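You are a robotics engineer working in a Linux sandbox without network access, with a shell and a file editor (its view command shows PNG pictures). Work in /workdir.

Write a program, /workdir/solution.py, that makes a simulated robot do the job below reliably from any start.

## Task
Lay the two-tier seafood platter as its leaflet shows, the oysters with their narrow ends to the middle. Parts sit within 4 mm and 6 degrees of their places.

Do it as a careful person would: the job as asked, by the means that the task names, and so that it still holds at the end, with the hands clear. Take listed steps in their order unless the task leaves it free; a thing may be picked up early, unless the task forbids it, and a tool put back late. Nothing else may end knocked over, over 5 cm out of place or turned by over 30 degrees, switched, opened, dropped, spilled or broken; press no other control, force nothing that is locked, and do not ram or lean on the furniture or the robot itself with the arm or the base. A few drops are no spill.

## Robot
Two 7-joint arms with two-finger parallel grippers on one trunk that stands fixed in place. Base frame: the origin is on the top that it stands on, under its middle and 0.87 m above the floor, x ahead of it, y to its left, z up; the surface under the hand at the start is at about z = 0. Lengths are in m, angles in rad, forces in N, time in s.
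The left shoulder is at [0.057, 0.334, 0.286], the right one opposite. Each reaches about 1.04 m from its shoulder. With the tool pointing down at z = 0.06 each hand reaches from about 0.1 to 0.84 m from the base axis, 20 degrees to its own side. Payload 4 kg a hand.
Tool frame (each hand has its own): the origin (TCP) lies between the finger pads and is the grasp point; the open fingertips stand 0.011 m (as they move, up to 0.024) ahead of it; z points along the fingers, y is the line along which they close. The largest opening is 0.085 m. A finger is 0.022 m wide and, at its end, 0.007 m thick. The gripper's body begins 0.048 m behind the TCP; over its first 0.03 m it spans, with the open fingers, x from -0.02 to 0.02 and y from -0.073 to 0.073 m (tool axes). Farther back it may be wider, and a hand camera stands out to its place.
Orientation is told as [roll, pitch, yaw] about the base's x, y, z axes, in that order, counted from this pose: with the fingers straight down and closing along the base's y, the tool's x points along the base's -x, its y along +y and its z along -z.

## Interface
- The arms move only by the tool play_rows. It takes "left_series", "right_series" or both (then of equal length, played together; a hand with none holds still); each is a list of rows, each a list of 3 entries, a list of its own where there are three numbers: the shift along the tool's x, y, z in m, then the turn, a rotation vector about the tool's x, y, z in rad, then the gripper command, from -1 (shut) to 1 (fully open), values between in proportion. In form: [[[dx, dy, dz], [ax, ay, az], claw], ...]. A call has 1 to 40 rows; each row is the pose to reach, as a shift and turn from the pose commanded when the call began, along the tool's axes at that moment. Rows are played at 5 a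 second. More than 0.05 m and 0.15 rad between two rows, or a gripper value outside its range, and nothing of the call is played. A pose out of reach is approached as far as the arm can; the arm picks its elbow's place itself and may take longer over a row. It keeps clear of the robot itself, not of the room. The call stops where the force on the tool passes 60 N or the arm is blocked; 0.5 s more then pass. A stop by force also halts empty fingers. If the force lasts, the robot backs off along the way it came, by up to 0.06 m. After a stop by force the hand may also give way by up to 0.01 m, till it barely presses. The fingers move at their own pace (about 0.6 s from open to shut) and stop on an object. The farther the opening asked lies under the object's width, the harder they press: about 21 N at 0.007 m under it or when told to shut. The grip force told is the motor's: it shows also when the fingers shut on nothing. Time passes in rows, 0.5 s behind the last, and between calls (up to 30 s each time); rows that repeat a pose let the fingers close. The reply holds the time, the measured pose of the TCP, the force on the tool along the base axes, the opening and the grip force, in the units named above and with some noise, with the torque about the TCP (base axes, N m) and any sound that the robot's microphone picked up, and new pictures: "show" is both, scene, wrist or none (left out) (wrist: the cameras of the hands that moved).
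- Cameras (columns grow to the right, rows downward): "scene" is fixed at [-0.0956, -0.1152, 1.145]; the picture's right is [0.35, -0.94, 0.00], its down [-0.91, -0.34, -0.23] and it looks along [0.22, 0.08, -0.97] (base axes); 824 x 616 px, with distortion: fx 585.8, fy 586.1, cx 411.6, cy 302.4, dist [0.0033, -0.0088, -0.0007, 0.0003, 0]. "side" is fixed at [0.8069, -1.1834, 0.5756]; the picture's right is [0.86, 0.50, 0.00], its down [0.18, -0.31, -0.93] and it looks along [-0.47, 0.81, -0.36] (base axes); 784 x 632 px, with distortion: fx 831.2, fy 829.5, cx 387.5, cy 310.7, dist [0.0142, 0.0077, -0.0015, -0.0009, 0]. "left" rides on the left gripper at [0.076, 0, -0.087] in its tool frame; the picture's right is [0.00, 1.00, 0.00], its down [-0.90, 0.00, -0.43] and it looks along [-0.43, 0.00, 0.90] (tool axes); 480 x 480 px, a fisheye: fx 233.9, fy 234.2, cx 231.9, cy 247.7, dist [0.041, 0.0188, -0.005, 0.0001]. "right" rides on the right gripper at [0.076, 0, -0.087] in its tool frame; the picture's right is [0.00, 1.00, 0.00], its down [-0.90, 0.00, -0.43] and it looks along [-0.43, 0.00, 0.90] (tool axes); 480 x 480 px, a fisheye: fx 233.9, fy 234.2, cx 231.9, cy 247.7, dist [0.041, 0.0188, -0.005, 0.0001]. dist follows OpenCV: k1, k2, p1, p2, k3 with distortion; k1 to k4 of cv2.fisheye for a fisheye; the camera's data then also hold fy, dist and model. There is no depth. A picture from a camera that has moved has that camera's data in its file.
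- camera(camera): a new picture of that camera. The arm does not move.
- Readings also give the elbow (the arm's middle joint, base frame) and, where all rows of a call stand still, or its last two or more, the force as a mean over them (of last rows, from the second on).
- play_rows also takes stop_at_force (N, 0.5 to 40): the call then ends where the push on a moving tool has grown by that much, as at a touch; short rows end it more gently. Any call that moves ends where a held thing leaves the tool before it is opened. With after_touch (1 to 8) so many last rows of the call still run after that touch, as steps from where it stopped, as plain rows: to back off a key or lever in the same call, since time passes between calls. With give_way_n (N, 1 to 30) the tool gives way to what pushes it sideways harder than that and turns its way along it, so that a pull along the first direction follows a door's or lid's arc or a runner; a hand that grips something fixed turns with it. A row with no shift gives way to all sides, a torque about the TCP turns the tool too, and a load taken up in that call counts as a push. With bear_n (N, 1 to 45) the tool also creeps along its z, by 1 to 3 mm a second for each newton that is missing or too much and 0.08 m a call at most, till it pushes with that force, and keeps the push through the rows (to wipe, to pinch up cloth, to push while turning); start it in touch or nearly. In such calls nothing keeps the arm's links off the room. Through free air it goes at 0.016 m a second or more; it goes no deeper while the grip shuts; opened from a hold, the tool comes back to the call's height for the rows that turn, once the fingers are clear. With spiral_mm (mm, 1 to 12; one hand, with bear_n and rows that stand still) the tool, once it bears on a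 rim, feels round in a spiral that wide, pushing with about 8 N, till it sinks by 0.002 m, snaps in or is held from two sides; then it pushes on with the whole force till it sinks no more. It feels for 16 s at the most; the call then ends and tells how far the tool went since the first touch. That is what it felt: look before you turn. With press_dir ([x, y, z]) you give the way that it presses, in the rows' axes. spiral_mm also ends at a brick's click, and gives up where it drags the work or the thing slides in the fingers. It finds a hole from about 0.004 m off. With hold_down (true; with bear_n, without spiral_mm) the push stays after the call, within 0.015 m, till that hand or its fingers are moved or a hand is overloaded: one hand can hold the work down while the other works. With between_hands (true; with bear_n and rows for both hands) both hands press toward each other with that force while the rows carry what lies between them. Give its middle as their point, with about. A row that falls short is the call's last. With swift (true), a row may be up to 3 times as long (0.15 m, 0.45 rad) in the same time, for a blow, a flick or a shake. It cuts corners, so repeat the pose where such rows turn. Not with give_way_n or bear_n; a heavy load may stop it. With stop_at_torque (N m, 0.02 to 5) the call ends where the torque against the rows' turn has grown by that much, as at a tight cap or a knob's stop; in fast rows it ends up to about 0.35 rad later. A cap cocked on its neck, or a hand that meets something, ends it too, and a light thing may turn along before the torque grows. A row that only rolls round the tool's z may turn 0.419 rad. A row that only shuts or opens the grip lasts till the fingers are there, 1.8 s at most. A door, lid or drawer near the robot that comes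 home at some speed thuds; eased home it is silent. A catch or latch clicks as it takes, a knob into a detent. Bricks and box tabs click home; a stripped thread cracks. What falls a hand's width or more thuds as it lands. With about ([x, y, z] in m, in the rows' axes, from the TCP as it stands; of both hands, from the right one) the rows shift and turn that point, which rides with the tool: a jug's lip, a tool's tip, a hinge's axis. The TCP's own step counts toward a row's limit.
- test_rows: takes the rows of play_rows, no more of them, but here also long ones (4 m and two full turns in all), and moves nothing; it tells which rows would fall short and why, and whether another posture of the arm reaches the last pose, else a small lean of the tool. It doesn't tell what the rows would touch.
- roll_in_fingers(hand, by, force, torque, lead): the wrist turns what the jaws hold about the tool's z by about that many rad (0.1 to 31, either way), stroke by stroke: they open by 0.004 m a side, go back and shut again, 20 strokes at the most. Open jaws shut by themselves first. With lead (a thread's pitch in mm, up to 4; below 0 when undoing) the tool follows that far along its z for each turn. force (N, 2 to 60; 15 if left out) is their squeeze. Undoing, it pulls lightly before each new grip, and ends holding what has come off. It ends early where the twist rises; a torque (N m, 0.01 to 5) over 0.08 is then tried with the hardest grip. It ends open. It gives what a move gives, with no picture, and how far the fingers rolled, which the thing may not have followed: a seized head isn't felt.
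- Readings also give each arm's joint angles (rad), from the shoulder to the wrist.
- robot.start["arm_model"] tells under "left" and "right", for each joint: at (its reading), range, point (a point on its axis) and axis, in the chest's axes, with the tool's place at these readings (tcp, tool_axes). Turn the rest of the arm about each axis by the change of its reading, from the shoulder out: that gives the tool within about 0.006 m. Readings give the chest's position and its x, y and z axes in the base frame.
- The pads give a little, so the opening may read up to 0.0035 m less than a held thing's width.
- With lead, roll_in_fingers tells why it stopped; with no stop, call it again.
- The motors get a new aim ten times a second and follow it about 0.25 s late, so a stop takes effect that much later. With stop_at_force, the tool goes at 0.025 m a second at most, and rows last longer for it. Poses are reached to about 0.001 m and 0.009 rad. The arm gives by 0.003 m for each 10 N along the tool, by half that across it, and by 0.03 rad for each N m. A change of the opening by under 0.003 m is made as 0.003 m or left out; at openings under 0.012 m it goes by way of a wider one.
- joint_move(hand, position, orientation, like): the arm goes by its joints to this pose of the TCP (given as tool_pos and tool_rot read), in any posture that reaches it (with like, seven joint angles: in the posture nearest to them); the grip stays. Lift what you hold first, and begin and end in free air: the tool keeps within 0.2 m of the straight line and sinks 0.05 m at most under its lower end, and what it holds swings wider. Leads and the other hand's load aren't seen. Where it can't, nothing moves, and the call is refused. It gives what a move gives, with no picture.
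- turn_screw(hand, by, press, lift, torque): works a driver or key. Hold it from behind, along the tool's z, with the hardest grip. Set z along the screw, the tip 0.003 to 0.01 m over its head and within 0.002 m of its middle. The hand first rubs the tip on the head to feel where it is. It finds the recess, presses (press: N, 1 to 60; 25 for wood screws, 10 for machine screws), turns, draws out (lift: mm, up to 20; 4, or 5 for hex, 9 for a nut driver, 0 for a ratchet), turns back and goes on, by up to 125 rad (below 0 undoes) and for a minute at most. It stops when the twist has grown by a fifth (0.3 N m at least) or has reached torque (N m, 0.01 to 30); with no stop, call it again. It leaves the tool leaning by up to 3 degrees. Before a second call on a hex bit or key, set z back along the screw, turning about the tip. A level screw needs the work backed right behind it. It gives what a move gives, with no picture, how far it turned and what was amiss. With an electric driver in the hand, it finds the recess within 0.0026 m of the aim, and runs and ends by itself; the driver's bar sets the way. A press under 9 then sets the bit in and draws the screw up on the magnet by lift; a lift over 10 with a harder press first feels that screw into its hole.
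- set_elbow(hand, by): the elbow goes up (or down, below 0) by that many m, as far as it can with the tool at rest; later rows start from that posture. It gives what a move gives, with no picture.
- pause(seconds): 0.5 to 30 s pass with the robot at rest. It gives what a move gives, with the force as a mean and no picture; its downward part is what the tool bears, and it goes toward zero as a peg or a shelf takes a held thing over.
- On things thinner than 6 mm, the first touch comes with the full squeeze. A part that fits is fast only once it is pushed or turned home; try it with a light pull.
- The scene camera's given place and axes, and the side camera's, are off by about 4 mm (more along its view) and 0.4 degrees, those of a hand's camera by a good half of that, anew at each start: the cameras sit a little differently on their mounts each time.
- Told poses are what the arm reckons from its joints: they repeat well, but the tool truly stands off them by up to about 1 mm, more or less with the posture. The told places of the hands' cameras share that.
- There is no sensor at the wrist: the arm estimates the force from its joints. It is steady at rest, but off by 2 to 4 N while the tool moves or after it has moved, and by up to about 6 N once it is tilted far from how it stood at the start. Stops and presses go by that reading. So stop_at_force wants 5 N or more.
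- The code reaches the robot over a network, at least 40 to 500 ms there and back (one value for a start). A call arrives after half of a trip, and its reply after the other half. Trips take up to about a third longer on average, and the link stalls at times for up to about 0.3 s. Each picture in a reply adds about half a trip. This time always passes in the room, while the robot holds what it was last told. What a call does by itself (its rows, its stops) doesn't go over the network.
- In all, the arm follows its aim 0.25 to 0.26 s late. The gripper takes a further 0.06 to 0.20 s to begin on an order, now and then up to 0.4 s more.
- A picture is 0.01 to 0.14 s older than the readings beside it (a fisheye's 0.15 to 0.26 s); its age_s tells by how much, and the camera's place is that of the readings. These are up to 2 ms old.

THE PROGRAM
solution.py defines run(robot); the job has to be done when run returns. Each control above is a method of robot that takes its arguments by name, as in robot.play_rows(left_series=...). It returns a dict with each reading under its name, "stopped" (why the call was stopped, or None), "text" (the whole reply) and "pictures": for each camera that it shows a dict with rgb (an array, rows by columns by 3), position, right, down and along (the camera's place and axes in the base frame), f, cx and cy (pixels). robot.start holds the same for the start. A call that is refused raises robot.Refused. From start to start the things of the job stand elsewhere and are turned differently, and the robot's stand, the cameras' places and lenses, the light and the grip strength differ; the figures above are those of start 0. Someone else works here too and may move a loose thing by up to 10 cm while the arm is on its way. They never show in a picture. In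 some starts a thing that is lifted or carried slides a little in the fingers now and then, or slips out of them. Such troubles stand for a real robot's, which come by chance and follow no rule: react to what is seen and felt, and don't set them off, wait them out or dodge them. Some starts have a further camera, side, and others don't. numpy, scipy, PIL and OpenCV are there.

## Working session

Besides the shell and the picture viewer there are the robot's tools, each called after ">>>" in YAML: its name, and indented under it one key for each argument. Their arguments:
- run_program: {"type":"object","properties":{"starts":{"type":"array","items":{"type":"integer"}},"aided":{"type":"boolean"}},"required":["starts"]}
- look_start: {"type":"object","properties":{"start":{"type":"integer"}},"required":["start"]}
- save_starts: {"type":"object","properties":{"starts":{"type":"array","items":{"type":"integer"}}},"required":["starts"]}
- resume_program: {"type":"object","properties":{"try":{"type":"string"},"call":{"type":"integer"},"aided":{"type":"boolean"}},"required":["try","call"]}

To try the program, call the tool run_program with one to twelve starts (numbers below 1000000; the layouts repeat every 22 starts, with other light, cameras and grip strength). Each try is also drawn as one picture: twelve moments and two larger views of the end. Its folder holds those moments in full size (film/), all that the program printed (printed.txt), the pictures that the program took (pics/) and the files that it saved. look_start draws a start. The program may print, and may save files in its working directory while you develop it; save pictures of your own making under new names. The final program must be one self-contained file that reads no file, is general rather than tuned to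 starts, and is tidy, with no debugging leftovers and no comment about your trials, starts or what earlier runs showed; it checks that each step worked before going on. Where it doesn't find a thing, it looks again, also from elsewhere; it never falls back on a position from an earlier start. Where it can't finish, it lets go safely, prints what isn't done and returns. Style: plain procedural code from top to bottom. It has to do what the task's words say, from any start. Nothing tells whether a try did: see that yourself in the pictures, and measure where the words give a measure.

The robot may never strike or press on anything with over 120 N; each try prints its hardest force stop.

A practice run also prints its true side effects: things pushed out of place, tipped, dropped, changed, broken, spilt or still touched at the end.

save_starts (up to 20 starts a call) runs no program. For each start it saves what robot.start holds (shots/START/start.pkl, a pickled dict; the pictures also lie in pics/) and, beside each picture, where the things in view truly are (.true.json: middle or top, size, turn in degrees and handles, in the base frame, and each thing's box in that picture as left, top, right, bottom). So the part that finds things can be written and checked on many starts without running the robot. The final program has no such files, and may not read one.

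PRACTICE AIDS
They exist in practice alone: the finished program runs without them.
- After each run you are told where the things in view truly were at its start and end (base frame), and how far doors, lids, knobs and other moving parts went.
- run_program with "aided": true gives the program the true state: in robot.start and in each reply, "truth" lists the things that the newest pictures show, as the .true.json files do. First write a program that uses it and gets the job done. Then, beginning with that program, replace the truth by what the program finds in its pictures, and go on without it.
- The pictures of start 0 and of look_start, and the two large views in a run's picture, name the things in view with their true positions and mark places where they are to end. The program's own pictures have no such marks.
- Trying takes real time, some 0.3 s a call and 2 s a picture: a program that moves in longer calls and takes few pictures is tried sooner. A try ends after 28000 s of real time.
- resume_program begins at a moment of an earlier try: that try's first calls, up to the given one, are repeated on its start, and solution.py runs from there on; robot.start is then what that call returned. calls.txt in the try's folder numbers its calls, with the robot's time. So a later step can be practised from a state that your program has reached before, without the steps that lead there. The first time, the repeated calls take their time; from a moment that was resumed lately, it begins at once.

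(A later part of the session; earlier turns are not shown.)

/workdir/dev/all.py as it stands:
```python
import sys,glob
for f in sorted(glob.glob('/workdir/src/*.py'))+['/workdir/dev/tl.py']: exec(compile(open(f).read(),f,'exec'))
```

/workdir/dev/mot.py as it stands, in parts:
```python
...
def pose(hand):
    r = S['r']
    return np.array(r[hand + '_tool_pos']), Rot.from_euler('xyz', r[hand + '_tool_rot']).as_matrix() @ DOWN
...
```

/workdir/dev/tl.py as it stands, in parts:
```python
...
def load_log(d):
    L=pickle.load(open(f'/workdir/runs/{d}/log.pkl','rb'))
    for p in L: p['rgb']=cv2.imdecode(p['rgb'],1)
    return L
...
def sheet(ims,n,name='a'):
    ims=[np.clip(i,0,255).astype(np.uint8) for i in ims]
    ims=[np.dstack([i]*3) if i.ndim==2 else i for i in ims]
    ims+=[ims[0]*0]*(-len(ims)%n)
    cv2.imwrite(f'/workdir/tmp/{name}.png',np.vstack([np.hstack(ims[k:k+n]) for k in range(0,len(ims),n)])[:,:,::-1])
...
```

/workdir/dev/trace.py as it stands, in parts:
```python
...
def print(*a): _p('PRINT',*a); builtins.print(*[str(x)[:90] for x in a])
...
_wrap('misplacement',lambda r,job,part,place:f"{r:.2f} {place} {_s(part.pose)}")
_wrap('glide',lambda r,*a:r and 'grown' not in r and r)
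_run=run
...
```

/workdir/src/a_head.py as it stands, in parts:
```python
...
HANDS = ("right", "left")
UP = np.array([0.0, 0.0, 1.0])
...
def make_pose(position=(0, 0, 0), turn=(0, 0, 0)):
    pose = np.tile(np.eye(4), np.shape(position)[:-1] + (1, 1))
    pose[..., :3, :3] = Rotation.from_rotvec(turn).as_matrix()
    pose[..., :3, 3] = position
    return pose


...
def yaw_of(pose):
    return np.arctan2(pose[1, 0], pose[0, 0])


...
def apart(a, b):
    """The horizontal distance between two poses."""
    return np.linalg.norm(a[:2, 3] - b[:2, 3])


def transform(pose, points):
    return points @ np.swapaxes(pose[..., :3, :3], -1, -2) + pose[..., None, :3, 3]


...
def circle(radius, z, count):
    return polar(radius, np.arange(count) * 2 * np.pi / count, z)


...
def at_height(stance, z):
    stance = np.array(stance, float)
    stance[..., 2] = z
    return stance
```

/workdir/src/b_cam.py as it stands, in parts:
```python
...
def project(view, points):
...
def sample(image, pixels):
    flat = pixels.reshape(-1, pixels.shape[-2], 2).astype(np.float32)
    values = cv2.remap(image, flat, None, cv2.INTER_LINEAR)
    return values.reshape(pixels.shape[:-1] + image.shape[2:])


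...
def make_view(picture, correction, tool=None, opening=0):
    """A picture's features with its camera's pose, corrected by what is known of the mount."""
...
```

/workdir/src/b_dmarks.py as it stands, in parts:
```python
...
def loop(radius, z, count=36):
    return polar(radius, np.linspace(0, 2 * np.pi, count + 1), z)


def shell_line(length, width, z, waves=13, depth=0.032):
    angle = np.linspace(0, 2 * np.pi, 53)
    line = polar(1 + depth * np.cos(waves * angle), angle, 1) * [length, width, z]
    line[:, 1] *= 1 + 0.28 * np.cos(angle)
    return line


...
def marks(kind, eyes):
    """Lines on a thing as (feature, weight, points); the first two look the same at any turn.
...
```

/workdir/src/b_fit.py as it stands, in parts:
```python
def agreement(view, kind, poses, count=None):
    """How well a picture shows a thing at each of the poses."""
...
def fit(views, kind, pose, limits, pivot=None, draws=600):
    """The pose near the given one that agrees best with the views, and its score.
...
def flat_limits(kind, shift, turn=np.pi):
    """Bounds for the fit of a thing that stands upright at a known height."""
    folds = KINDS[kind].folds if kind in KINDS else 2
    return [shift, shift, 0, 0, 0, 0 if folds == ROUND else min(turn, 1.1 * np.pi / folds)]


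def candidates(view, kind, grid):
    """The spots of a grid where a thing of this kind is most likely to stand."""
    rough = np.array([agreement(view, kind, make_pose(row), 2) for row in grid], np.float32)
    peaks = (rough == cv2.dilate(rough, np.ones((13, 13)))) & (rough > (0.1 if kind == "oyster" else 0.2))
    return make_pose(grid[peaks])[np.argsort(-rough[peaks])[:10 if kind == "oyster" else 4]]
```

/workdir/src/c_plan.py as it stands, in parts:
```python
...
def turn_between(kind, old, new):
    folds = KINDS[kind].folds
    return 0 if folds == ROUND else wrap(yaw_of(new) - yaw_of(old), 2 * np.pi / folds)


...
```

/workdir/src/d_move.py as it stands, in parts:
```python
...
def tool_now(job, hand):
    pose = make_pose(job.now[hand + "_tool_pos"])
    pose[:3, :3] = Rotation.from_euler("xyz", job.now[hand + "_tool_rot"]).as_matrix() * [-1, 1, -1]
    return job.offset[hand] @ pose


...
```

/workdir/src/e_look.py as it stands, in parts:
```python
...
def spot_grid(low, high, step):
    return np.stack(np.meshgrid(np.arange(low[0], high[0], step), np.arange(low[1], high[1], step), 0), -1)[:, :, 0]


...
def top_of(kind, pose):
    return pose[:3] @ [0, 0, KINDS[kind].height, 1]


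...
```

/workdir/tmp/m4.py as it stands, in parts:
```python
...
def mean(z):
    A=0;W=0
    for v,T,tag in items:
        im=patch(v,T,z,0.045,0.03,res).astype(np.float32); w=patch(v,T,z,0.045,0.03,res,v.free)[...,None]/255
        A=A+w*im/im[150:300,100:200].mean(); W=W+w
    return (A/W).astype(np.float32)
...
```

```bash
cd /workdir && sed -i "s/'grown' not in r/'as much as' not in r/" dev/trace.py; grep -v "as much as" runs/009_start1/out.txt | cut -c1-240 | awk '$1>=466 && $1<880' | grep -v "view_of.*take_hold" | sed -n '1,22p;45,125p'
```

```text
 468.6 approach oyster (312.8,160.3,16.0 y127.5 t0.0) left pick [0.309 0.165 0.047 2.225 0.   ] place [0.309 0.162 0.047 2.19  0.   ] cost 1.9
 470.4 sightings_in oyster:0.87(485.5,99.9,16.0 y16.3 t0.0) oyster:0.80(272.0,102.5,16.0 y158.4 t0.0) oyster:0.72(484.1,31.6,16.0 y-17.6 t0.0) dish:0.53(361.9,88.4,128.5 y1.4 t13.9) oyster:0.48(314.3,159.5,16.0 y-33.3 t0.0) oyster:0.44(256.
 470.4 PRINT Trying again: things round the oyster have moved
 473.9 approach oyster (314.3,159.5,16.0 y-33.3 t0.0) left pick [0.319 0.156 0.047 2.561 0.   ] place [0.309 0.162 0.047 5.331 0.   ] cost 2.8
 475.3 sightings_in oyster:0.95(485.3,100.1,16.0 y17.3 t0.0) oyster:0.85(484.3,31.1,16.0 y-18.1 t0.0) oyster:0.84(312.6,161.1,16.0 y129.3 t0.0) dish:0.53(374.8,92.5,127.8 y3.3 t11.2) oyster:0.45(275.6,100.5,16.0 y-49.2 t0.0) oyster:0.42(261
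 475.3 PRINT Trying again: things round the oyster have moved
 478.6 approach oyster (312.6,161.1,16.0 y129.3 t0.0) left pick [0.309 0.166 0.047 2.256 0.   ] place [0.309 0.162 0.047 2.19  0.   ] cost 1.8
 479.9 sightings_in oyster:0.87(485.1,100.0,16.0 y16.2 t0.0) oyster:0.77(274.2,103.5,19.9 y162.2 t3.8) oyster:0.72(484.3,31.3,16.0 y-17.8 t0.0) oyster:0.53(271.8,32.7,16.0 y39.8 t0.0) oyster:0.45(313.1,159.8,16.0 y-70.4 t0.0)
 479.9 PRINT Trying again: things round the oyster have moved
 501.6 approach oyster (313.1,159.8,16.0 y-70.4 t0.0) left pick [ 0.315  0.154  0.047 -1.229  0.   ] place [ 0.309  0.162  0.047 -4.093  0.   ] cost 3.2
 503.2 sightings_in oyster:0.52(313.1,159.7,16.0 y-31.6 t0.0) oyster:0.49(275.4,99.8,16.0 y-48.2 t0.0)
 503.2 PRINT Trying again: things round the oyster have moved
 512.7 approach oyster (313.1,159.7,16.0 y-31.6 t0.0) left pick [0.318 0.157 0.047 2.59  0.   ] place [0.309 0.162 0.047 5.331 0.   ] cost 2.4
 514.1 sightings_in oyster:0.94(485.3,100.0,16.0 y16.8 t0.0) oyster:0.82(313.3,160.2,16.0 y125.0 t0.0) oyster:0.76(484.2,30.5,16.0 y-20.9 t0.0) oyster:0.75(271.0,32.6,16.0 y-163.8 t0.0) oyster:0.72(273.2,103.0,18.2 y161.6 t1.4) oyster:0.45(
 514.1 PRINT Trying again: things round the oyster have moved
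 517.8 approach oyster (313.3,160.2,16.0 y125.0 t0.0) left pick [0.31  0.165 0.047 2.181 0.   ] place [0.309 0.162 0.047 2.19  0.   ] cost 2.3
 519.1 sightings_in oyster:0.89(485.5,100.1,16.0 y17.1 t0.0) oyster:0.79(272.6,102.4,17.1 y161.4 t1.0) oyster:0.79(484.2,31.3,16.0 y-17.8 t0.0) oyster:0.43(256.4,29.4,16.0 y3.3 t0.0) oyster:0.42(316.9,166.5,16.0 y-32.3 t0.0)
 519.1 PRINT Trying again: things round the oyster have moved
 522.8 approach oyster (316.9,166.5,16.0 y-32.3 t0.0) left pick [0.322 0.163 0.047 2.578 0.   ] place [0.309 0.162 0.047 5.331 0.   ] cost 2.6
 524.2 sightings_in oyster:0.95(485.1,100.0,16.0 y17.1 t0.0) oyster:0.85(484.1,31.0,16.0 y-17.7 t0.0) oyster:0.80(311.8,159.9,15.5 y127.5 t3.8) oyster:0.74(271.3,32.9,18.6 y-162.4 t0.7) dish:0.55(379.1,98.8,128.6 y2.7 t13.3)
 524.2 PRINT Trying again: things round the oyster have moved
 527.5 approach oyster (311.8,159.9,15.5 y127.5 t3.8) left pick [0.308 0.165 0.047 2.225 0.   ] place [0.309 0.162 0.047 2.19  0.   ] cost 1.9
 593.1 approach stand (129.9,-88.7,0.0 y27.9 t0.0) right pick [ 0.153 -0.046  0.098  2.647  0.   ] place [0.417 0.093 0.114 2.153 0.   ] cost 0.0
 594.9 sightings_in stand:0.97(129.8,-89.3,0.0 y27.7 t0.0)
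 598.0 sightings_in stand:0.98(129.4,-89.7,0.0 y28.0 t0.0) dish:0.44(79.9,-88.0,-13.3 y-0.8 t5.3)
 604.0 holding True 0.0063 27.5
 606.8 view_of #84 right carry
 606.8 pose_in_hand shift [ 0.39  -0.086 -0.547] turn [ 0.11   0.053 -0.275] score [0.909]
 611.3 view_of #85 right carry
 611.3 track_platter (377.4,66.6,0.0 y-0.6 t0.0) [0.768]
 611.3 pose_in_hand shift [-0.725  0.083  0.092] turn [-0.168 -0.782  0.006] score [0.555]
 617.4 lower 0.5 [-0.4, -0.4, 1.6]
 621.3 view_of #86 right move_part
 621.3 track_platter (377.5,66.6,0.0 y-0.6 t0.0) [0.829]
 621.3 misplacement 0.04 ('stand', 0, 0.0) (377.3,66.7,16.0 y-1.3 t0.0)
 633.2 approach dish (529.1,-306.7,0.0 y0.0 t0.0) right pick [ 0.595 -0.345  0.043  4.189  0.   ] place [0.443 0.028 0.149 4.179 0.   ] cost 0.0
 634.6 sightings_in dish:0.90(529.9,-306.5,0.0 y0.0 t0.0)
 637.6 sightings_in dish:0.74(528.8,-306.7,0.0 y0.0 t0.0)
 643.3 holding True 0.0032 23.8
 645.9 view_of #90 right carry
 645.9 pose_in_hand shift [-0.424  0.064  1.816] turn [-0.96  -0.426  1.354] score [0.636]
 651.3 view_of #91 right carry
 651.3 track_platter (377.5,66.6,0.0 y-0.6 t0.0) [0.212]
 651.3 pose_in_hand shift [ 0.118 -0.354  0.821] turn [ 0.262 -0.074 -0.006] score [0.589]
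 656.7 lower -2.6 [-1.1, 0.0, -0.8]
 660.6 view_of #92 right move_part
 660.6 track_platter (377.5,66.6,0.0 y-0.6 t0.0) [0.262]
 660.6 misplacement 0.15 ('dish', 0, 0.0) (377.8,66.1,106.0 y-1.9 t0.0)
 670.4 approach urchin (534.8,327.2,4.0 y-15.2 t0.0) left pick [0.535 0.327 0.032 0.677 0.   ] place [0.398 0.03  0.152 1.875 0.   ] cost 1.4
 671.8 sightings_in urchin:1.01(534.2,327.4,4.0 y-15.8 t0.0) urchin:0.98(532.8,399.2,4.0 y-15.6 t0.0) urchin:0.93(530.9,471.5,4.0 y-16.2 t0.0)
 675.2 sightings_in urchin:0.92(534.2,327.8,4.0 y-16.5 t0.0)
 681.0 holding True 0.0451 8.8
 688.0 view_of #96 left carry
 688.0 track_platter (377.5,66.6,0.0 y-0.6 t0.0) [0.27]
 688.0 pose_in_hand shift [-0.269 -1.     0.   ] turn [ 0.    -0.    -0.065] score [0.952]
 693.2 lower -0.1 [0.0, -0.4, 1.4]
 697.1 view_of #97 left move_part
 697.1 track_platter (377.5,66.6,0.0 y-0.6 t0.0) [0.315]
 697.1 misplacement 0.15 ('urchin', 300, 0.042) (398.7,30.0,124.0 y53.0 t0.0)
 703.3 approach urchin (532.8,399.2,4.0 y-15.6 t0.0) left pick [0.533 0.399 0.032 1.927 0.   ] place [0.335 0.067 0.152 3.132 0.   ] cost 0.2
 704.9 sightings_in urchin:0.98(533.3,399.7,4.0 y-15.2 t0.0) urchin:0.95(531.9,471.6,4.0 y-16.0 t0.0)
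 708.2 sightings_in urchin:0.92(531.3,472.5,4.0 y-15.5 t0.0) urchin:0.89(532.7,400.2,4.0 y-15.8 t0.0)
 714.0 holding True 0.0448 7.6
 721.5 view_of #101 left carry
 721.5 track_platter (377.5,66.6,0.0 y-0.6 t0.0) [0.299]
 721.5 pose_in_hand shift [-2.205 -1.614  2.375] turn [ 2.227 -4.082  0.471] score [0.913]
 726.8 lower -2.9 [-0.9, -0.7, 0.7]
 730.7 view_of #102 left move_part
 730.7 track_platter (377.5,66.6,0.0 y-0.6 t0.0) [0.298]
 730.7 misplacement 0.81 ('urchin', 180, 0.042) (338.6,66.4,124.0 y54.9 t0.0)
 730.7 PRINT Trying again: the urchin is not in its place yet
 734.8 approach urchin (338.6,66.4,124.0 y54.9 t0.0) left pick [0.339 0.066 0.152 3.156 0.   ] place [0.335 0.067 0.152 3.132 0.   ] cost 0.0
 736.4 sightings_in urchin:1.02(398.7,30.1,124.0 y-18.2 t0.0) urchin:0.99(338.7,66.3,124.0 y-17.2 t0.0) urchin:0.66(292.9,65.1,16.0 y-15.9 t0.0)
 739.1 sightings_in urchin:1.02(398.6,29.9,124.0 y-19.1 t0.0) urchin:0.95(338.6,66.4,124.0 y-17.8 t0.0) urchin:0.48(298.6,71.1,20.9 y31.1 t28.5)
 744.8 holding True 0.0448 7.9
 749.2 view_of #106 left carry
 749.2 track_platter (377.5,66.6,0.0 y-0.6 t0.0) [0.295]
 749.2 pose_in_hand shift [-0.08  -0.049 -0.   ] turn [-0.     0.     0.081] score [0.885]
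 754.5 lower -0.7 [0.6, 1.3, 0.1]
 758.4 view_of #107 left move_part
 758.4 track_platter (377.5,66.6,0.0 y-0.6 t0.0) [0.355]
 758.4 misplacement 0.19 ('urchin', 180, 0.042) (336.2,67.0,124.0 y-19.6 t0.0)
 774.9 in_reach OUT OF REACH
 776.8 approach urchin (298.6,71.1,20.9 y31.1 t28.5) right pick [ 0.296  0.073  0.051  5.569 -0.681] place [ 0.397  0.1    0.154  7.216 -0.681] cost 8.5
 778.6 sightings_in urchin:0.92(337.8,65.4,124.0 y-17.5 t0.0) urchin:0.50(444.5,-10.9,16.0 y-17.4 t0.0)
 783.6 PRINT Trying again: the right hand fell short
 796.6 in_reach OUT OF REACH
 798.6 approach urchin (298.6,71.1,20.9 y31.1 t28.5) right pick [ 0.296  0.073  0.051  5.569 -0.681] place [ 0.397  0.1    0.154  7.216 -0.681] cost 8.5
 811.2 view_of #111 right survey
 814.8 view_of #112 right survey
 823.3 view_of #113 left survey
 829.5 view_of #114 left survey
 838.1 view_of #115 right survey
 845.4 view_of #116 left survey
 845.4 sightings_in urchin:1.00(531.8,471.8,4.0 y-16.4 t0.0)
 845.4 PRINT Trying again: the urchin is no longer there
 855.9 approach urchin (531.8,471.8,4.0 y-16.4 t0.0) left pick [0.532 0.472 0.032 4.113 0.   ] place [0.399 0.103 0.152 4.074 0.   ] cost 0.1
 857.5 sightings_in urchin:0.98(531.4,472.0,4.0 y-14.8 t0.0)
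 860.8 sightings_in urchin:0.94(531.3,471.7,4.0 y-15.9 t0.0)
 866.3 holding True 0.0451 9.6
 874.0 view_of #120 left carry
 874.0 track_platter (377.5,66.8,0.0 y-0.6 t0.0) [0.657]
 874.0 pose_in_hand shift [-3.497  0.372  2.567] turn [-0.08  -3.654 -4.61 ] score [0.872]
```

```bash
cd /workdir && cat >> dev/tl.py <<'EOF'

def lv(p):
    """view of a traced (unaided) log entry, with the pose that the program used"""
    if p['cam'] in HANDS:
        v=make_view(p,np.eye(4),tool_now(SimpleNamespace(now=p['read'],offset=dict.fromkeys(HANDS,np.eye(4))),p['cam']),p['read'][p['cam']+'_opening'])
    else: v=make_view(p,np.eye(4))
    v.pose=p['pose']; return v
def crop(v,point,half=60,size=320,im=None):
    u=project(v,np.array(point,float))
    s=size/(2*half)
    M=np.array([[s,0,size/2-s*u[0]],[0,s,size/2-s*u[1]]])
    return cv2.warpAffine(v.rgb if im is None else im,M,(size,size),flags=cv2.INTER_CUBIC),M
def draw(im,M,v,kind,P,col=(255,0,0)):
    eyes=transform(np.linalg.inv(P[None]),v.pose[None,:3,3])
    for f,w,line in marks(kind,eyes):
        if v.features[f].ndim==3:
            px=project(v,transform(P[None],line))[0]; px=(px[1:]+px[:-1])/2
            for q,ww in zip(px,np.broadcast_to(w,(1,len(px)))[0]):
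                if ww: cv2.circle(im,tuple((M@np.r_[q,1]).round().astype(int).tolist()),1,col,-1)
    return im
def label(im,t):
    cv2.putText(im,t,(3,14),0,0.45,(0,255,0),1); return im
EOF
grep view_of runs/009_start1/out.txt | awk '$1>430 && $1<595' | tr '\n' ';'
cat > tmp/w1.py <<'EOF'
exec(open('/workdir/dev/all.py').read())
L=load_log('009_start1')
ims=[]
for i in range(62,74):
    v=lv(L[i]); im,M=crop(v,[.312,.159,.03],90); ims.append(label(im,f"{i} {L[i]['tag']}"))
sheet(ims,4)
EOF
python3 tmp/w1.py
```

```text
 433.1 view_of #61 left take_hold; 439.2 view_of #62 left take_hold; 447.1 view_of #63 left carry; 456.3 view_of #64 left move_part; 470.4 view_of #65 left take_hold; 475.3 view_of #66 left take_hold; 479.9 view_of #67 left take_hold; 503.2 view_of #68 left take_hold; 514.1 view_of #69 left take_hold; 519.1 view_of #70 left take_hold; 524.2 view_of #71 left take_hold; 528.9 view_of #72 left take_hold; 533.8 view_of #73 left take_hold; 538.8 view_of #74 left take_hold; 543.6 view_of #75 left take_hold; 548.5 view_of #76 left take_hold; 552.5 view_of #77 left take_hold; 558.8 view_of #78 left take_hold; 564.6 view_of #79 left carry; 573.4 view_of #80 left move_part; 594.9 view_of #81 right take_hold;
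```

View /workdir/tmp/a.png

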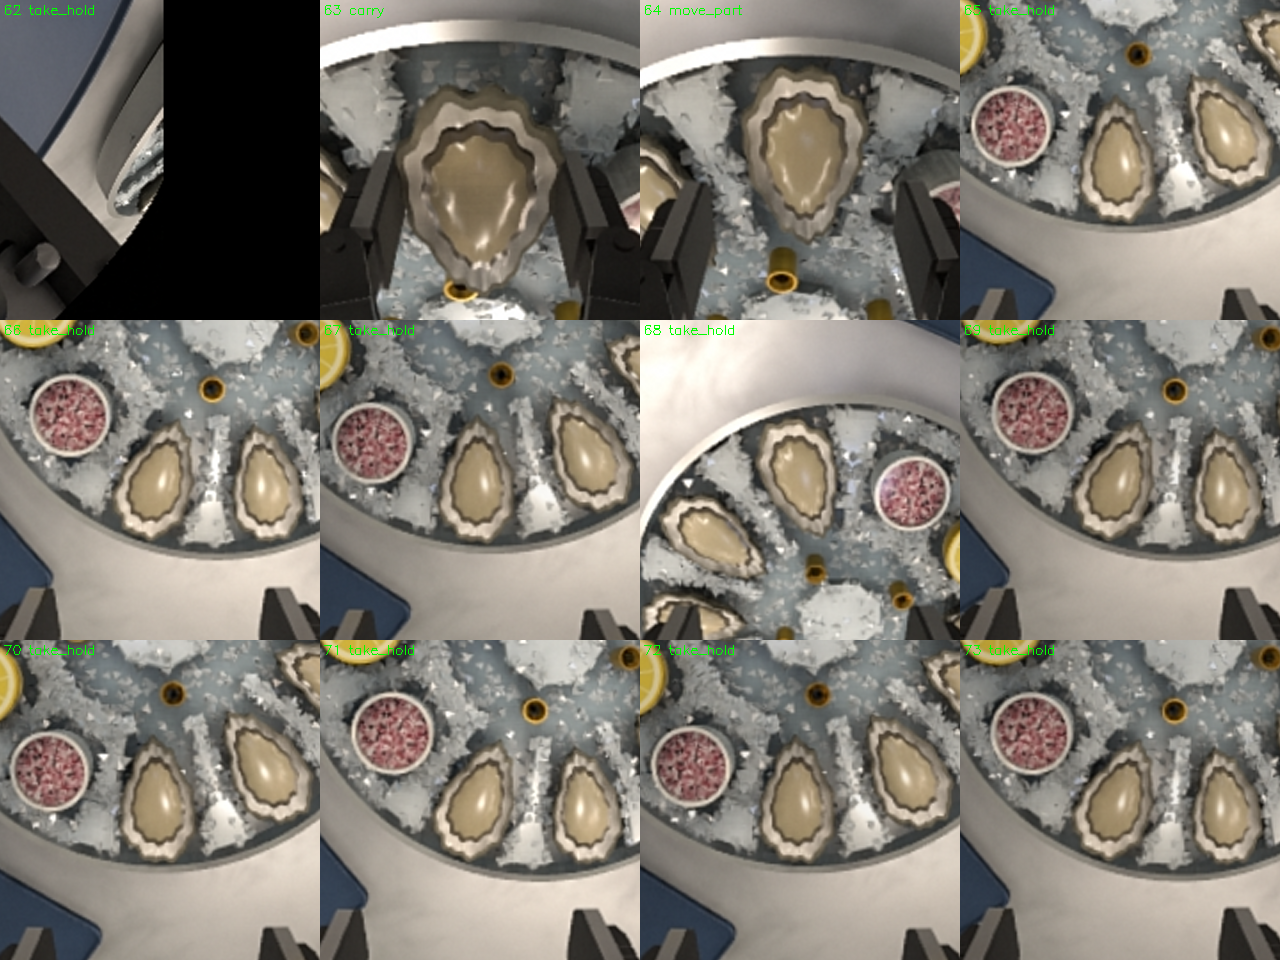

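```bash
cd /workdir && cat > tmp/w1.py <<'EOF'
exec(open('/workdir/dev/all.py').read())
L=load_log('009_start1')
ims=[]
def tool(p): return tool_now(SimpleNamespace(now=p['read'],offset=dict.fromkeys(HANDS,np.eye(4))),p['cam'])
v=lv(L[62]); P0,s=fit([v],'oyster',make_pose([.4383,.4704,.004],[0,0,.02]),flat_limits('oyster',.005,.08)); print(P0[:3,3],s)
im,M=crop(v,top_of('oyster',P0),70,420); ims.append(label(draw(im,M,v,'oyster',P0),f'62 {s:.2f}'))
v2=lv(L[63]); P=v2.pose@np.linalg.inv(v.pose)@P0
im,M=crop(v2,top_of('oyster',P),70,420); ims.append(label(draw(im,M,v2,'oyster',P),f"63 rigid {agreement(v2,'oyster',P[None])}"))
P2,s=fit([v2],'oyster',P,[0.012, 0.003, 0.012, 0.08, 0.6, 0.2],tool(L[63])@make_pose([0,0,.01]),draws=8000)
im,M=crop(v2,top_of('oyster',P),70,420); ims.append(label(draw(im,M,v2,'oyster',P2),f"63 free {s:.2f}"))
for i in (64,66,80):
    v=lv(L[i]); P,s=fit([v],'oyster',make_pose([.312,.159,.016],[0,0,2.2]),flat_limits('oyster',.005,.2)); print(P[:3,3],np.degrees(yaw_of(P)),s)
    im,M=crop(v,top_of('oyster',P),60 if i!=66 else 45,420); ims.append(label(draw(im,M,v,'oyster',P),f'{i} {s:.2f}'))
sheet(ims,3)
EOF
python3 tmp/w1.py
```

```text
[0.437 0.472 0.004] 0.7709313693713706
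[0.313 0.16  0.016] 127.51664411294081 0.8955340534213343
[0.313 0.161 0.016] 128.05556909966987 0.9182783479239095
[0.311 0.158 0.016] 124.95668551665578 0.956882475621833
```

View /workdir/tmp/a.png

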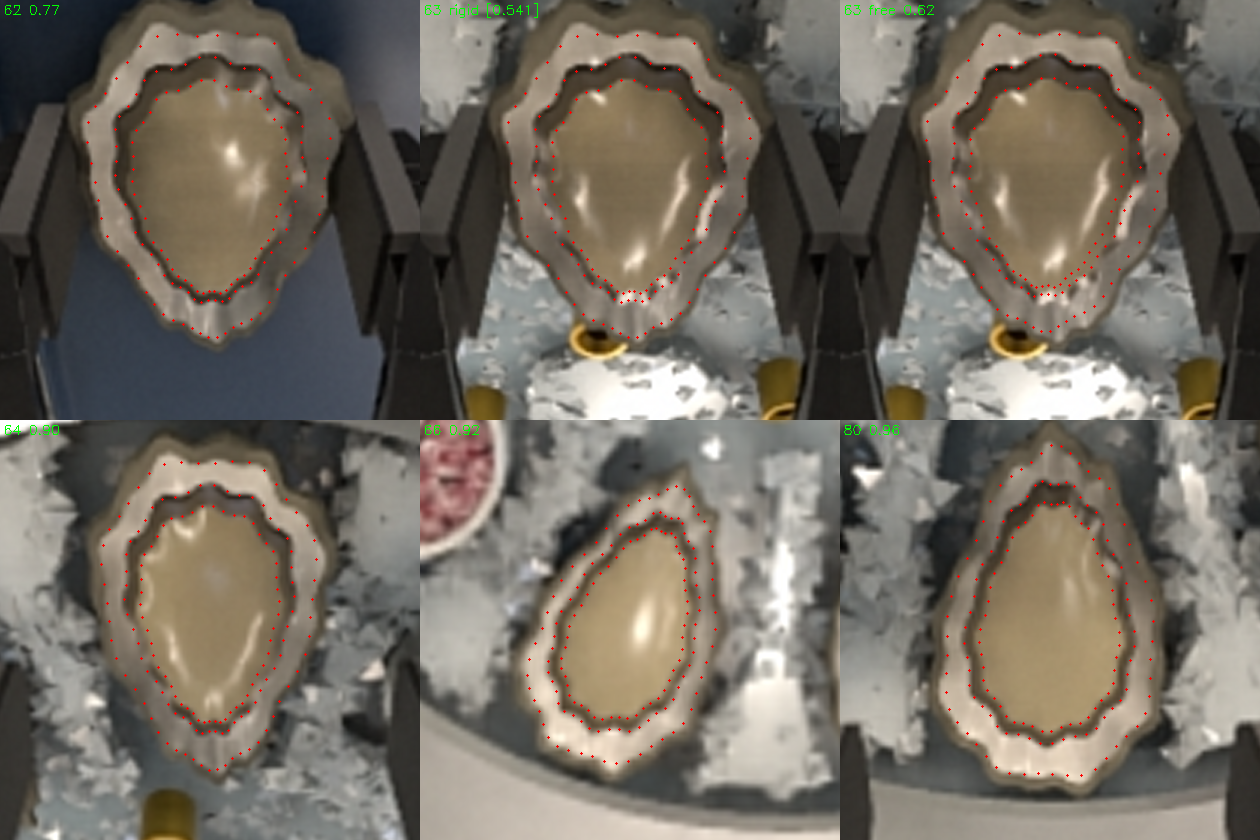

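```bash
cd /workdir && cat > tmp/w2.py <<'EOF'
exec(open('/workdir/dev/all.py').read())
old=marks
def marks(kind,eyes):
    if kind=='oyster' and MODE:
        return [("beige", 0.1, loop(0.009, 0.018, 12)), ("beige", -0.06, loop(0.04, 0.018, 24)),
                ("beige", 0.2, shell_line(0.021, 0.0105, 0.018, depth=0)[::2]), ("beige", -0.1, shell_line(0.033, 0.019, 0.018, depth=0)[::2]),
                ("light", 0.4, shell_line(0.0252, 0.0135, 0.017)), ("light", -0.45, shell_line(0.029, 0.0165, 0.016)),
                ("light", 0.2, shell_line(0.0359, 0.0203, 0.0195, 9, -0.031))]
    return old(kind,eyes)
res={}
cases=[]
for d in ('009_start0','009_start1','009_start3'):
    L=load_log(d)
    for i,p in enumerate(L[:104]):
        if p['tag']=='carry' or i%2: continue
        v=lv(p)
        for k,P,pl in p['parts']:
            if k!='oyster': continue
            px=project(v,transform(P,circle(.03,.02,8)))
            if sample(v.free,px[None]).min()<1 or apart(P,v.pose)>1.2*v.pose[2,3]: continue
            MODE=0
            Q,s=fit([v],k,P,flat_limits(k,.004,.1))
            if s>0.6: cases.append((d,i,v,Q,s))
        if len(cases)>400: break
    del L
    random=np.random.default_rng(1)
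    for n in random.permutation(len(cases))[:40]:
        d,i,v,Q,s=cases[n]
        grid=at_height(spot_grid(Q[:3,3]-.06,Q[:3,3]+.06,.005),Q[2,3])
        MODE=0
        c=candidates(v,'oyster',grid)
        if not len(c): print('no cand',d,i); continue
        spot=min(c,key=lambda c:apart(c,Q))
        res.setdefault('cand',[]).append(apart(spot,Q))
        for MODE in (0,1):
            t=time.time()
            A,a=fit([v],'oyster',spot,flat_limits('oyster',.018),draws=2400)
            res.setdefault((MODE,'one'),[]).append(abs(turn_between('oyster',A,Q))<.1 and apart(A,Q)<.003)
            B,b=max((fit([v],'oyster',A@make_pose(turn=tt*UP),flat_limits('oyster',.008,.9),draws=1200) for tt in np.arange(4)*np.pi/2),key=lambda e:e[1])
            res.setdefault((MODE,'four'),[]).append(abs(turn_between('oyster',B,Q))<.1 and apart(B,Q)<.003)
            res.setdefault((MODE,'t'),[]).append(time.time()-t)
            res.setdefault((MODE,'s'),[]).append(b)
    cases=[]
for k,x in res.items(): print(k,len(x),np.mean(x),np.percentile(np.array(x,float),[0,5,50,95,100]))
EOF
time python3 tmp/w2.py
```

```text
no cand 009_start3 50
cand 109 0.006745880182947686 [0.    0.    0.007 0.011 0.016]
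(0, 'one') 109 0.8715596330275229 [0. 0. 1. 1. 1.]
(0, 'four') 109 0.981651376146789 [0. 1. 1. 1. 1.]
(0, 't') 109 0.2769476098751803 [0.213 0.224 0.243 0.489 0.661]
(0, 's') 109 0.8238600641300162 [0.426 0.613 0.852 0.981 1.007]
(1, 'one') 109 0.8899082568807339 [0. 0. 1. 1. 1.]
(1, 'four') 109 0.9908256880733946 [0. 1. 1. 1. 1.]
(1, 't') 109 0.3361139472471465 [0.259 0.272 0.301 0.573 0.758]
(1, 's') 109 0.858267747175608 [0.424 0.639 0.877 1.005 1.035]
real	1m39.738s
user	1m26.284s
sys	0m1.379s
```

```bash
cd /workdir && python3 - <<'EOF'
s=open('tmp/w2.py').read()
a=s.index("        for MODE in (0,1):"); b=s.index("    cases=[]\nfor")
s=s[:a]+'''        MODE=0
        ok=lambda A:abs(turn_between('oyster',A,Q))<.1 and apart(A,Q)<.003
        for name,n,dr in (('4x2400',4,2400),('6x2400',6,2400),('1x16000',1,16000)):
            t=time.time()
            B,b=max((fit([v],'oyster',spot@make_pose(turn=tt*UP),flat_limits('oyster',.016,1.15*np.pi/n),draws=dr) for tt in np.arange(n)*2*np.pi/n),key=lambda e:e[1])
            res.setdefault(name,[]).append(ok(B)); res.setdefault(name+'t',[]).append(time.time()-t); res.setdefault(name+'loss',[]).append(s-b)
'''+s[b:]
open('tmp/w3.py','w').write(s)
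EOF
time python3 tmp/w3.py
```

```text
no cand 009_start3 50
cand 109 0.006745880182947686 [0.    0.    0.007 0.011 0.016]
4x2400 109 1.0 [1. 1. 1. 1. 1.]
4x2400t 109 0.28153242977387316 [0.219 0.231 0.252 0.448 0.55 ]
4x2400loss 109 0.002469953473377434 [-0.19  -0.004  0.003  0.019  0.097]
6x2400 109 1.0 [1. 1. 1. 1. 1.]
6x2400t 109 0.40491739544299765 [0.335 0.345 0.369 0.548 0.825]
6x2400loss 109 0.0008747566051290468 [-0.19  -0.004  0.003  0.012  0.019]
1x16000 109 1.0 [1. 1. 1. 1. 1.]
1x16000t 109 0.2531304796901318 [0.201 0.211 0.231 0.396 0.474]
1x16000loss 109 0.007083460507407567 [-0.187 -0.005  0.003  0.037  0.131]
real	2m17.109s
user	1m56.228s
sys	0m4.237s
```

```bash
cd /workdir && for d in runs/009_start0 runs/009_start3 runs/009_start1; do grep track_platter $d/out.txt | head -32 | awk '{printf "%s ", $NF}'; echo;  grep track_platter $d/out.txt | head -24 | awk '{printf "%s%s ", substr($3,1,length($3)-4),$4}'; echo; grep "pose_in_hand\|lower\|misplacement\|PRINT" $d/out.txt | grep -v "^ *[0-9.]* misp.*xx" | cut -c1-100 | head -0; done; grep "pose_in_hand\|lower\|misplacement\|PRINT\|holding" runs/009_start3/out.txt | cut -c1-100; grep -B3 -A3 PRINT runs/009_start0/out.txt | cut -c1-250 | head -8
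```

```text
[0.567] [0.582] [0.182] [0.277] [0.799] [0.913] [0.509] [0.616] [0.919] [0.998] [0.375] [0.729] [0.897] [0.954] [0.346] [0.857] [0.332] [0.796] [0.347] [0.769] [0.76] [0.834] [0.321] [0.269] [0.233] [0.248] [0.282] [0.332] [0.275] [0.339] 
(357.2,46.6y-1.9 (357.6,47.1y-1.7 (357.6,47.1y-1.7 (357.6,47.1y-1.7 (358.1,47.1y-1.8 (357.3,46.6y-1.8 (357.3,46.6y-1.8 (357.5,46.9y-1.9 (357.6,46.1y-2.0 (358.0,46.1y-2.0 (358.0,46.1y-2.0 (357.2,46.3y-2.1 (357.5,47.0y-2.0 (357.6,47.0y-2.0 (357.6,47.0y-2.0 (358.3,47.1y-2.0 (358.3,47.1y-2.0 (357.5,45.9y-2.1 (357.5,45.9y-2.1 (358.4,46.8y-2.1 (357.4,46.8y-1.9 (357.5,47.3y-1.8 (357.5,47.3y-1.8 (357.5,47.3y-1.8 
[0.623] [0.153] [0.157] [0.611] [0.747] [0.283] [0.423] [0.658] [0.646] [0.907] [0.963] [0.826] [0.918] [0.669] [0.916] [0.684] [0.799] [0.28] [0.634] [0.31] [0.604] [0.764] [0.844] [0.244] [0.301] [0.234] [0.265] [0.305] [0.285] [0.306] [0.243] 
(319.4,-162.4y1.4 (319.4,-162.4y1.4 (319.4,-162.4y1.4 (323.3,-158.2y1.5 (323.5,-157.9y1.3 (323.5,-157.9y1.3 (323.5,-157.9y1.3 (322.7,-158.0y1.1 (322.5,-157.7y1.0 (323.1,-157.8y1.3 (323.1,-157.9y1.4 (323.4,-158.0y1.4 (323.1,-157.8y1.4 (322.4,-158.2y1.4 (322.3,-158.2y1.4 (322.5,-158.0y1.4 (322.5,-157.9y1.4 (322.5,-157.9y1.4 (322.9,-157.6y1.2 (322.9,-157.6y1.2 (323.4,-157.9y1.3 (323.0,-158.4y1.4 (322.8,-158.3y1.3 (322.8,-158.3y1.3 
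[0.255] [0.294] [0.851] [0.949] [0.393] [0.436] [0.814] [0.884] [0.347] [0.713] [0.43] [0.876] [0.415] [0.785] [0.376] [0.707] [0.383] [0.786] [0.414] [0.859] [0.641] [0.769] [0.768] [0.829] [0.212] [0.262] [0.27] [0.315] [0.299] [0.298] [0.295] [0.355] 
(377.1,66.2,y-0.4 (377.1,66.2,y-0.4 (377.4,65.9y-0.4 (377.5,66.4y-0.5 (377.5,66.4y-0.5 (377.5,66.4y-0.5 (377.1,66.3y-0.3 (377.0,66.3y-0.1 (377.0,66.3y-0.1 (377.4,66.3y-0.7 (377.4,66.3y-0.7 (377.2,66.5y-0.6 (377.2,66.5y-0.6 (377.1,66.3y-0.4 (377.1,66.3y-0.4 (377.0,66.2y-0.4 (377.0,66.2y-0.4 (377.1,66.2y-0.5 (377.1,66.2y-0.5 (377.4,66.3y-0.5 (377.6,66.0y-0.5 (377.4,66.5y-0.4 (377.4,66.6y-0.6 (377.5,66.6y-0.6 
 129.6 holding False 0.0419 0.0
 177.0 PRINT Trying again: the grip on the lemon is not good
 198.2 holding True 0.0475 11.7
 207.9 pose_in_hand shift [-0.138  0.253 -0.   ] turn [0.    0.    0.084] score [0.824]
 213.2 lower 0.3 [-0.1, -3.2, -0.3]
 217.4 misplacement 0.11 ('lemon', 54, 0.112) (383.3,-70.3,16.0 y1.5 t0.0)
 236.4 holding True 0.0475 12.2
 246.5 pose_in_hand shift [-0.023  0.146  0.   ] turn [ 0.    -0.    -0.045] score [0.85]
 251.8 lower 0.1 [-0.4, -0.3, 1.0]
 255.9 misplacement 0.17 ('pot', 90, 0.112) (321.6,-45.9,16.0 y1.3 t0.0)
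 275.7 holding True 0.0468 10.8
 284.3 pose_in_hand shift [0.247 0.049 0.   ] turn [-0.     0.     0.062] score [0.865]
 289.6 lower -0.2 [-0.4, -0.3, 1.2]
 293.6 misplacement 0.17 ('pot', 270, 0.112) (325.7,-270.5,16.0 y0.7 t0.0)
 323.1 holding True 0.0472 10.9
 331.4 pose_in_hand shift [-5.358  0.339  1.274] turn [-1.634 -4.601  3.062] score [0.891]
 336.8 lower -2.6 [-1.1, -1.0, 0.5]
 340.8 misplacement 0.27 ('lemon', 234, 0.112) (257.2,-249.0,16.0 y43.5 t0.0)
 363.0 holding True 0.0481 10.3
 370.5 pose_in_hand shift [ 0.263  0.315 -0.   ] turn [-0.    -0.     0.003] score [0.789]
 375.8 lower 0.9 [0.3, 1.0, 4.7]
 379.8 misplacement 0.12 ('oyster', 18, 0.112) (429.1,-120.4,16.0 y19.7 t0.0)
 398.7 holding True 0.0481 11.0
 406.2 pose_in_hand shift [-0.282 -0.469 -0.   ] turn [ 0.    -0.    -0.003] score [0.722]
 411.6 lower 0.6 [0.7, 1.1, 3.8]
 415.9 misplacement 0.05 ('oyster', 342, 0.112) (430.6,-190.0,16.0 y-16.7 t0.0)
 436.6 holding True 0.0481 11.7
 445.7 pose_in_hand shift [ 0.108  2.743 -1.32 ] turn [0.049 0.482 0.232] score [0.851]
 451.0 lower 1.8 [-0.5, 1.0, 3.1]
 455.0 misplacement 0.34 ('oyster', 162, 0.112) (213.8,-125.6,16.0 y163.4 t0.0)
 478.9 holding True 0.0481 11.3
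 487.4 pose_in_hand shift [ 1.059  2.761 -1.984] turn [0.728 0.557 0.204] score [0.892]
 492.6 lower 3.5 [-0.3, 1.7, 1.6]
 496.6 misplacement 0.55 ('oyster', 126, 0.112) (252.5,-68.2,16.0 y127.0 t0.0)
 515.8 holding True 0.0481 11.6
 524.0 pose_in_hand shift [ 2.098  0.081 -0.795] turn [-0.461 -0.65   0.064] score [0.914]
 529.4 lower 1.8 [-0.2, 0.9, 3.0]
 533.4 misplacement 0.14 ('oyster', 306, 0.112) (390.3,-247.2,16.0 y-52.6 t0.0)
 553.0 holding True 0.0481 11.7
 562.3 pose_in_hand shift [ 2.027 -2.267 -0.609] turn [ 0.456 -0.21   0.203] score [0.874]
 567.5 lower 1.2 [0.0, -1.2, 5.1]
 571.5 misplacement 0.15 ('oyster', 198, 0.112) (217.2,-194.4,16.0 y-160.2 t0.0)
 598.5 holding True 0.0065 28.5
 601.7 pose_in_hand shift [ 0.153 -0.273 -0.915] turn [0.063 0.064 0.068] score [0.869]
 606.6 pose_in_hand shift [-0.156  0.068 -0.032] turn [-0.107 -0.2    0.074] score [0.605]
 612.7 lower 0.9 [-1.6, 0.0, 0.9]
 616.8 misplacement 0.11 ('stand', 0, 0.0) (322.5,-158.6,16.0 y1.6 t0.0)
 637.8 holding True 0.0023 24.1
 641.8 pose_in_hand shift [-0.323 -1.022  1.688] turn [1.318 0.017 0.759] score [0.648]
 648.4 pose_in_hand shift [ 0.434 -0.374 -0.076] turn [0.35  0.183 0.145] score [0.671]
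 654.0 lower -1.1 [0.6, -0.1, -3.3]
 658.0 misplacement 0.29 ('dish', 0, 0.0) (323.7,-158.9,106.0 y0.5 t0.0)
 683.9 holding True 0.0452 8.9
 691.7 pose_in_hand shift [-0.303  0.051 -0.   ] turn [-0.     0.     1.038] score [0.868]
 697.3 lower 0.0 [-0.2, -0.3, 0.6]
 701.3 misplacement 0.32 ('urchin', 300, 0.042) (344.3,-194.9,124.0 y-18.5 t0.0)
 719.7 holding True 0.0452 9.5
 726.8 pose_in_hand shift [-0.473  0.087  0.   ] turn [-0.     0.    -0.292] score [0.826]
 732.3 lower -0.7 [0.8, -0.4, 0.5]
 736.6 misplacement 0.18 ('urchin', 60, 0.042) (343.3,-121.2,124.0 y-15.5 t0.0)
 764.3 holding True 0.0455 9.8
 771.4 pose_in_hand shift [-0.372 -0.114  0.   ] turn [0.    0.    0.071] score [0.785]
 776.7 lower 0.1 [-0.3, 0.7, 2.5]
 780.7 misplacement 0.33 ('urchin', 180, 0.042) (280.3,-158.0,124.0 y-16.0 t0.0)
 786.1 PRINT The platter is laid.
 442.6 approach oyster (343.0,376.1,4.0 y-17.6 t0.0) left pick [0.349 0.374 0.035 2.835 0.   ] place [0.472 0.08  0.047 3.421 0.   ] cost 0.9
 444.6 view_of #55 left take_hold
 444.6 sightings_in urchin:1.01(421.6,373.7,4.0 y-17.3 t0.0) urchin:1.01(421.8,445.8,4.0 y-17.4 t0.0) urchin:1.01(421.6,301.5,4.0 y-17.1 t0.0) oyster:0.87(328.4,373.9,4.0 y4.8 t0.0) oyster:0.84(328.7,446.2,4.0 y-0.1 t0.0)
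 444.6 PRINT Trying again: things round the oyster have moved
 448.0 approach oyster (328.4,373.9,4.0 y4.8 t0.0) left pick [0.334 0.374 0.035 3.226 0.   ] place [0.472 0.08  0.047 3.421 0.   ] cost 1.1
 449.5 view_of #56 left take_hold
 449.5 sightings_in urchin:1.02(421.4,445.7,4.0 y-17.8 t0.0) urchin:1.01(421.5,373.6,4.0 y-17.6 t0.0) urchin:1.00(421.3,301.3,4.0 y-16.7 t0.0) oyster:0.91(328.1,373.8,4.0 y5.1 t0.0) oyster:0.84(328.2,446.1,4.0 y-0.2 t0.0)
--
```

```bash
cd /workdir && grep -v "as much as" runs/009_start3/out.txt | cut -c1-200 | awk '$1>=100 && $1<195'; grep "view_of" runs/009_start3/out.txt | awk '$1>430 && $1<570' | tr '\n' ';'; cat > tmp/w1.py <<'EOF'
exec(open('/workdir/dev/all.py').read())
L=load_log('009_start3')
ims=[]
c=[i for i,p in enumerate(L) if p['tag']=='carry' and 440<p['read']['t']<570]
for off in (-1,0):
  for i in c:
    im=cv2.resize(L[i+off]['rgb'][220:380,150:310],None,fx=2,fy=2,interpolation=cv2.INTER_CUBIC); im[:,160]=(255,0,0); ims.append(label(im,str(i+off)))
sheet(ims,4)
EOF
python3 tmp/w1.py
```

```text
 102.3 view_of #12 scene survey
 102.3 sightings_in pot:1.15(183.2,-585.1,0.0 y0.0 t0.0) pot:1.07(289.5,-553.8,0.0 y0.0 t0.0) urchin:1.03(438.8,155.6,4.0 y-15.3 t0.0) urchin:1.03(436.8,227.4,4.0 y-16.2 t0.0) urchin:1.03(440.8,83.3,4
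 102.3 view_of #13 right survey
 102.3 sightings_in pot:1.13(281.8,-549.5,0.0 y0.0 t0.0) pot:1.06(176.4,-581.1,0.0 y0.0 t0.0) dish:0.91(465.2,-439.8,0.0 y0.0 t0.0) stand:0.86(276.0,-399.9,0.0 y0.0 t0.0) lemon:0.79(399.7,-583.1,0.0 y
 102.3 view_of #14 left survey
 102.3 sightings_in urchin:0.97(428.8,230.4,4.0 y-15.3 t0.0) urchin:0.93(431.1,158.4,4.0 y-14.6 t0.0) urchin:0.83(433.0,86.4,4.0 y-14.0 t0.0) oyster:0.72(337.6,155.6,4.0 y6.7 t0.0) oyster:0.71(231.5,2
 118.2 approach lemon (106.1,-441.3,0.0 y0.0 t0.0) right pick [ 0.104 -0.447  0.036  4.451  0.576] place [ 0.385 -0.072  0.052  4.474  0.576] cost 1.3
 119.9 view_of #15 right take_hold
 119.9 sightings_in stand:0.97(274.4,-399.4,0.3 y0.2 t0.4) lemon:0.93(106.0,-441.5,0.0 y0.0 t0.0)
 123.3 view_of #16 right take_hold
 123.3 sightings_in lemon:1.09(106.2,-441.9,0.0 y0.0 t0.0)
 129.6 view_of #17 right take_hold
 129.6 holding False 0.0419 0.0
 134.1 view_of #18 right move_part
 134.1 track_platter (319.4,-162.4,0.0 y1.4 t0.0) [0.623]
 142.1 view_of #19 right survey
 142.1 sightings_in stand:1.10(275.1,-399.4,0.0 y0.2 t0.0) pot:1.09(283.6,-549.9,0.0 y0.0 t0.0) dish:0.91(465.9,-439.5,0.0 y0.0 t0.0) lemon:0.73(400.8,-583.8,0.0 y0.0 t0.0) pot:0.69(177.8,-581.6,0.0 y
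 148.6 view_of #20 right survey
 148.6 sightings_in pot:1.10(177.4,-581.5,0.0 y0.0 t0.0) pot:1.05(283.1,-550.2,0.0 y0.0 t0.0) stand:0.92(274.7,-399.8,0.0 y-0.0 t0.0) dish:0.86(465.9,-439.3,0.0 y0.0 t0.0) lemon:0.76(400.6,-584.0,0.0 
 158.8 view_of #21 right survey
 158.8 sightings_in urchin:0.97(434.2,87.3,4.0 y-15.2 t0.0) urchin:0.95(432.4,159.9,4.0 y-13.8 t0.0) urchin:0.86(430.5,232.1,4.0 y-14.6 t0.0) oyster:0.65(236.0,81.7,4.0 y-3.3 t0.0) oyster:0.61(340.6,8
 166.1 view_of #22 right survey
 166.1 sightings_in urchin:1.00(433.9,87.7,4.0 y-15.5 t0.0) urchin:0.97(431.9,160.3,4.0 y-14.6 t0.0) urchin:0.88(429.7,232.0,4.0 y-15.7 t0.0) oyster:0.62(340.2,85.0,4.0 y-3.0 t0.0) oyster:0.61(235.8,8
 177.0 view_of #23 left survey
 177.0 sightings_in dish:1.01(465.2,-438.4,0.0 y0.0 t0.0) stand:0.93(275.2,-399.2,0.0 y-0.0 t0.0) pot:0.90(283.3,-550.0,0.0 y0.0 t0.0) urchin:0.81(430.1,231.5,4.0 y-15.8 t0.0) urchin:0.72(430.9,159.7,
 177.0 PRINT Trying again: the grip on the lemon is not good
 186.7 approach lemon (205.5,-456.4,0.0 y0.0 t0.0) right pick [ 0.204 -0.461  0.036  4.451  0.471] place [ 0.382 -0.075  0.052  4.476  0.471] cost 0.9
 188.4 view_of #24 right take_hold
 188.4 sightings_in pot:1.07(177.3,-581.4,0.0 y0.0 t0.0) lemon:0.91(205.3,-456.7,0.0 y0.0 t0.0) stand:0.89(274.9,-399.4,0.0 y-0.5 t0.0)
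 192.0 view_of #25 right take_hold
 192.0 sightings_in lemon:1.09(205.4,-457.3,0.0 y0.0 t0.0) stand:1.00(274.9,-400.2,0.0 y0.2 t0.0) dish:0.85(320.0,-375.8,0.0 y0.0 t0.0)
 430.3 view_of #55 left take_hold; 436.6 view_of #56 left take_hold; 445.7 view_of #57 left carry; 455.0 view_of #58 left move_part; 468.9 view_of #59 left take_hold; 472.7 view_of #60 left take_hold; 478.9 view_of #61 left take_hold; 487.4 view_of #62 left carry; 496.6 view_of #63 left move_part; 505.2 view_of #64 left take_hold; 509.1 view_of #65 left take_hold; 515.8 view_of #66 left take_hold; 524.0 view_of #67 left carry; 533.4 view_of #68 left move_part; 542.5 view_of #69 left take_hold; 546.7 view_of #70 left take_hold; 553.0 view_of #71 left take_hold; 562.3 view_of #72 left carry;
```

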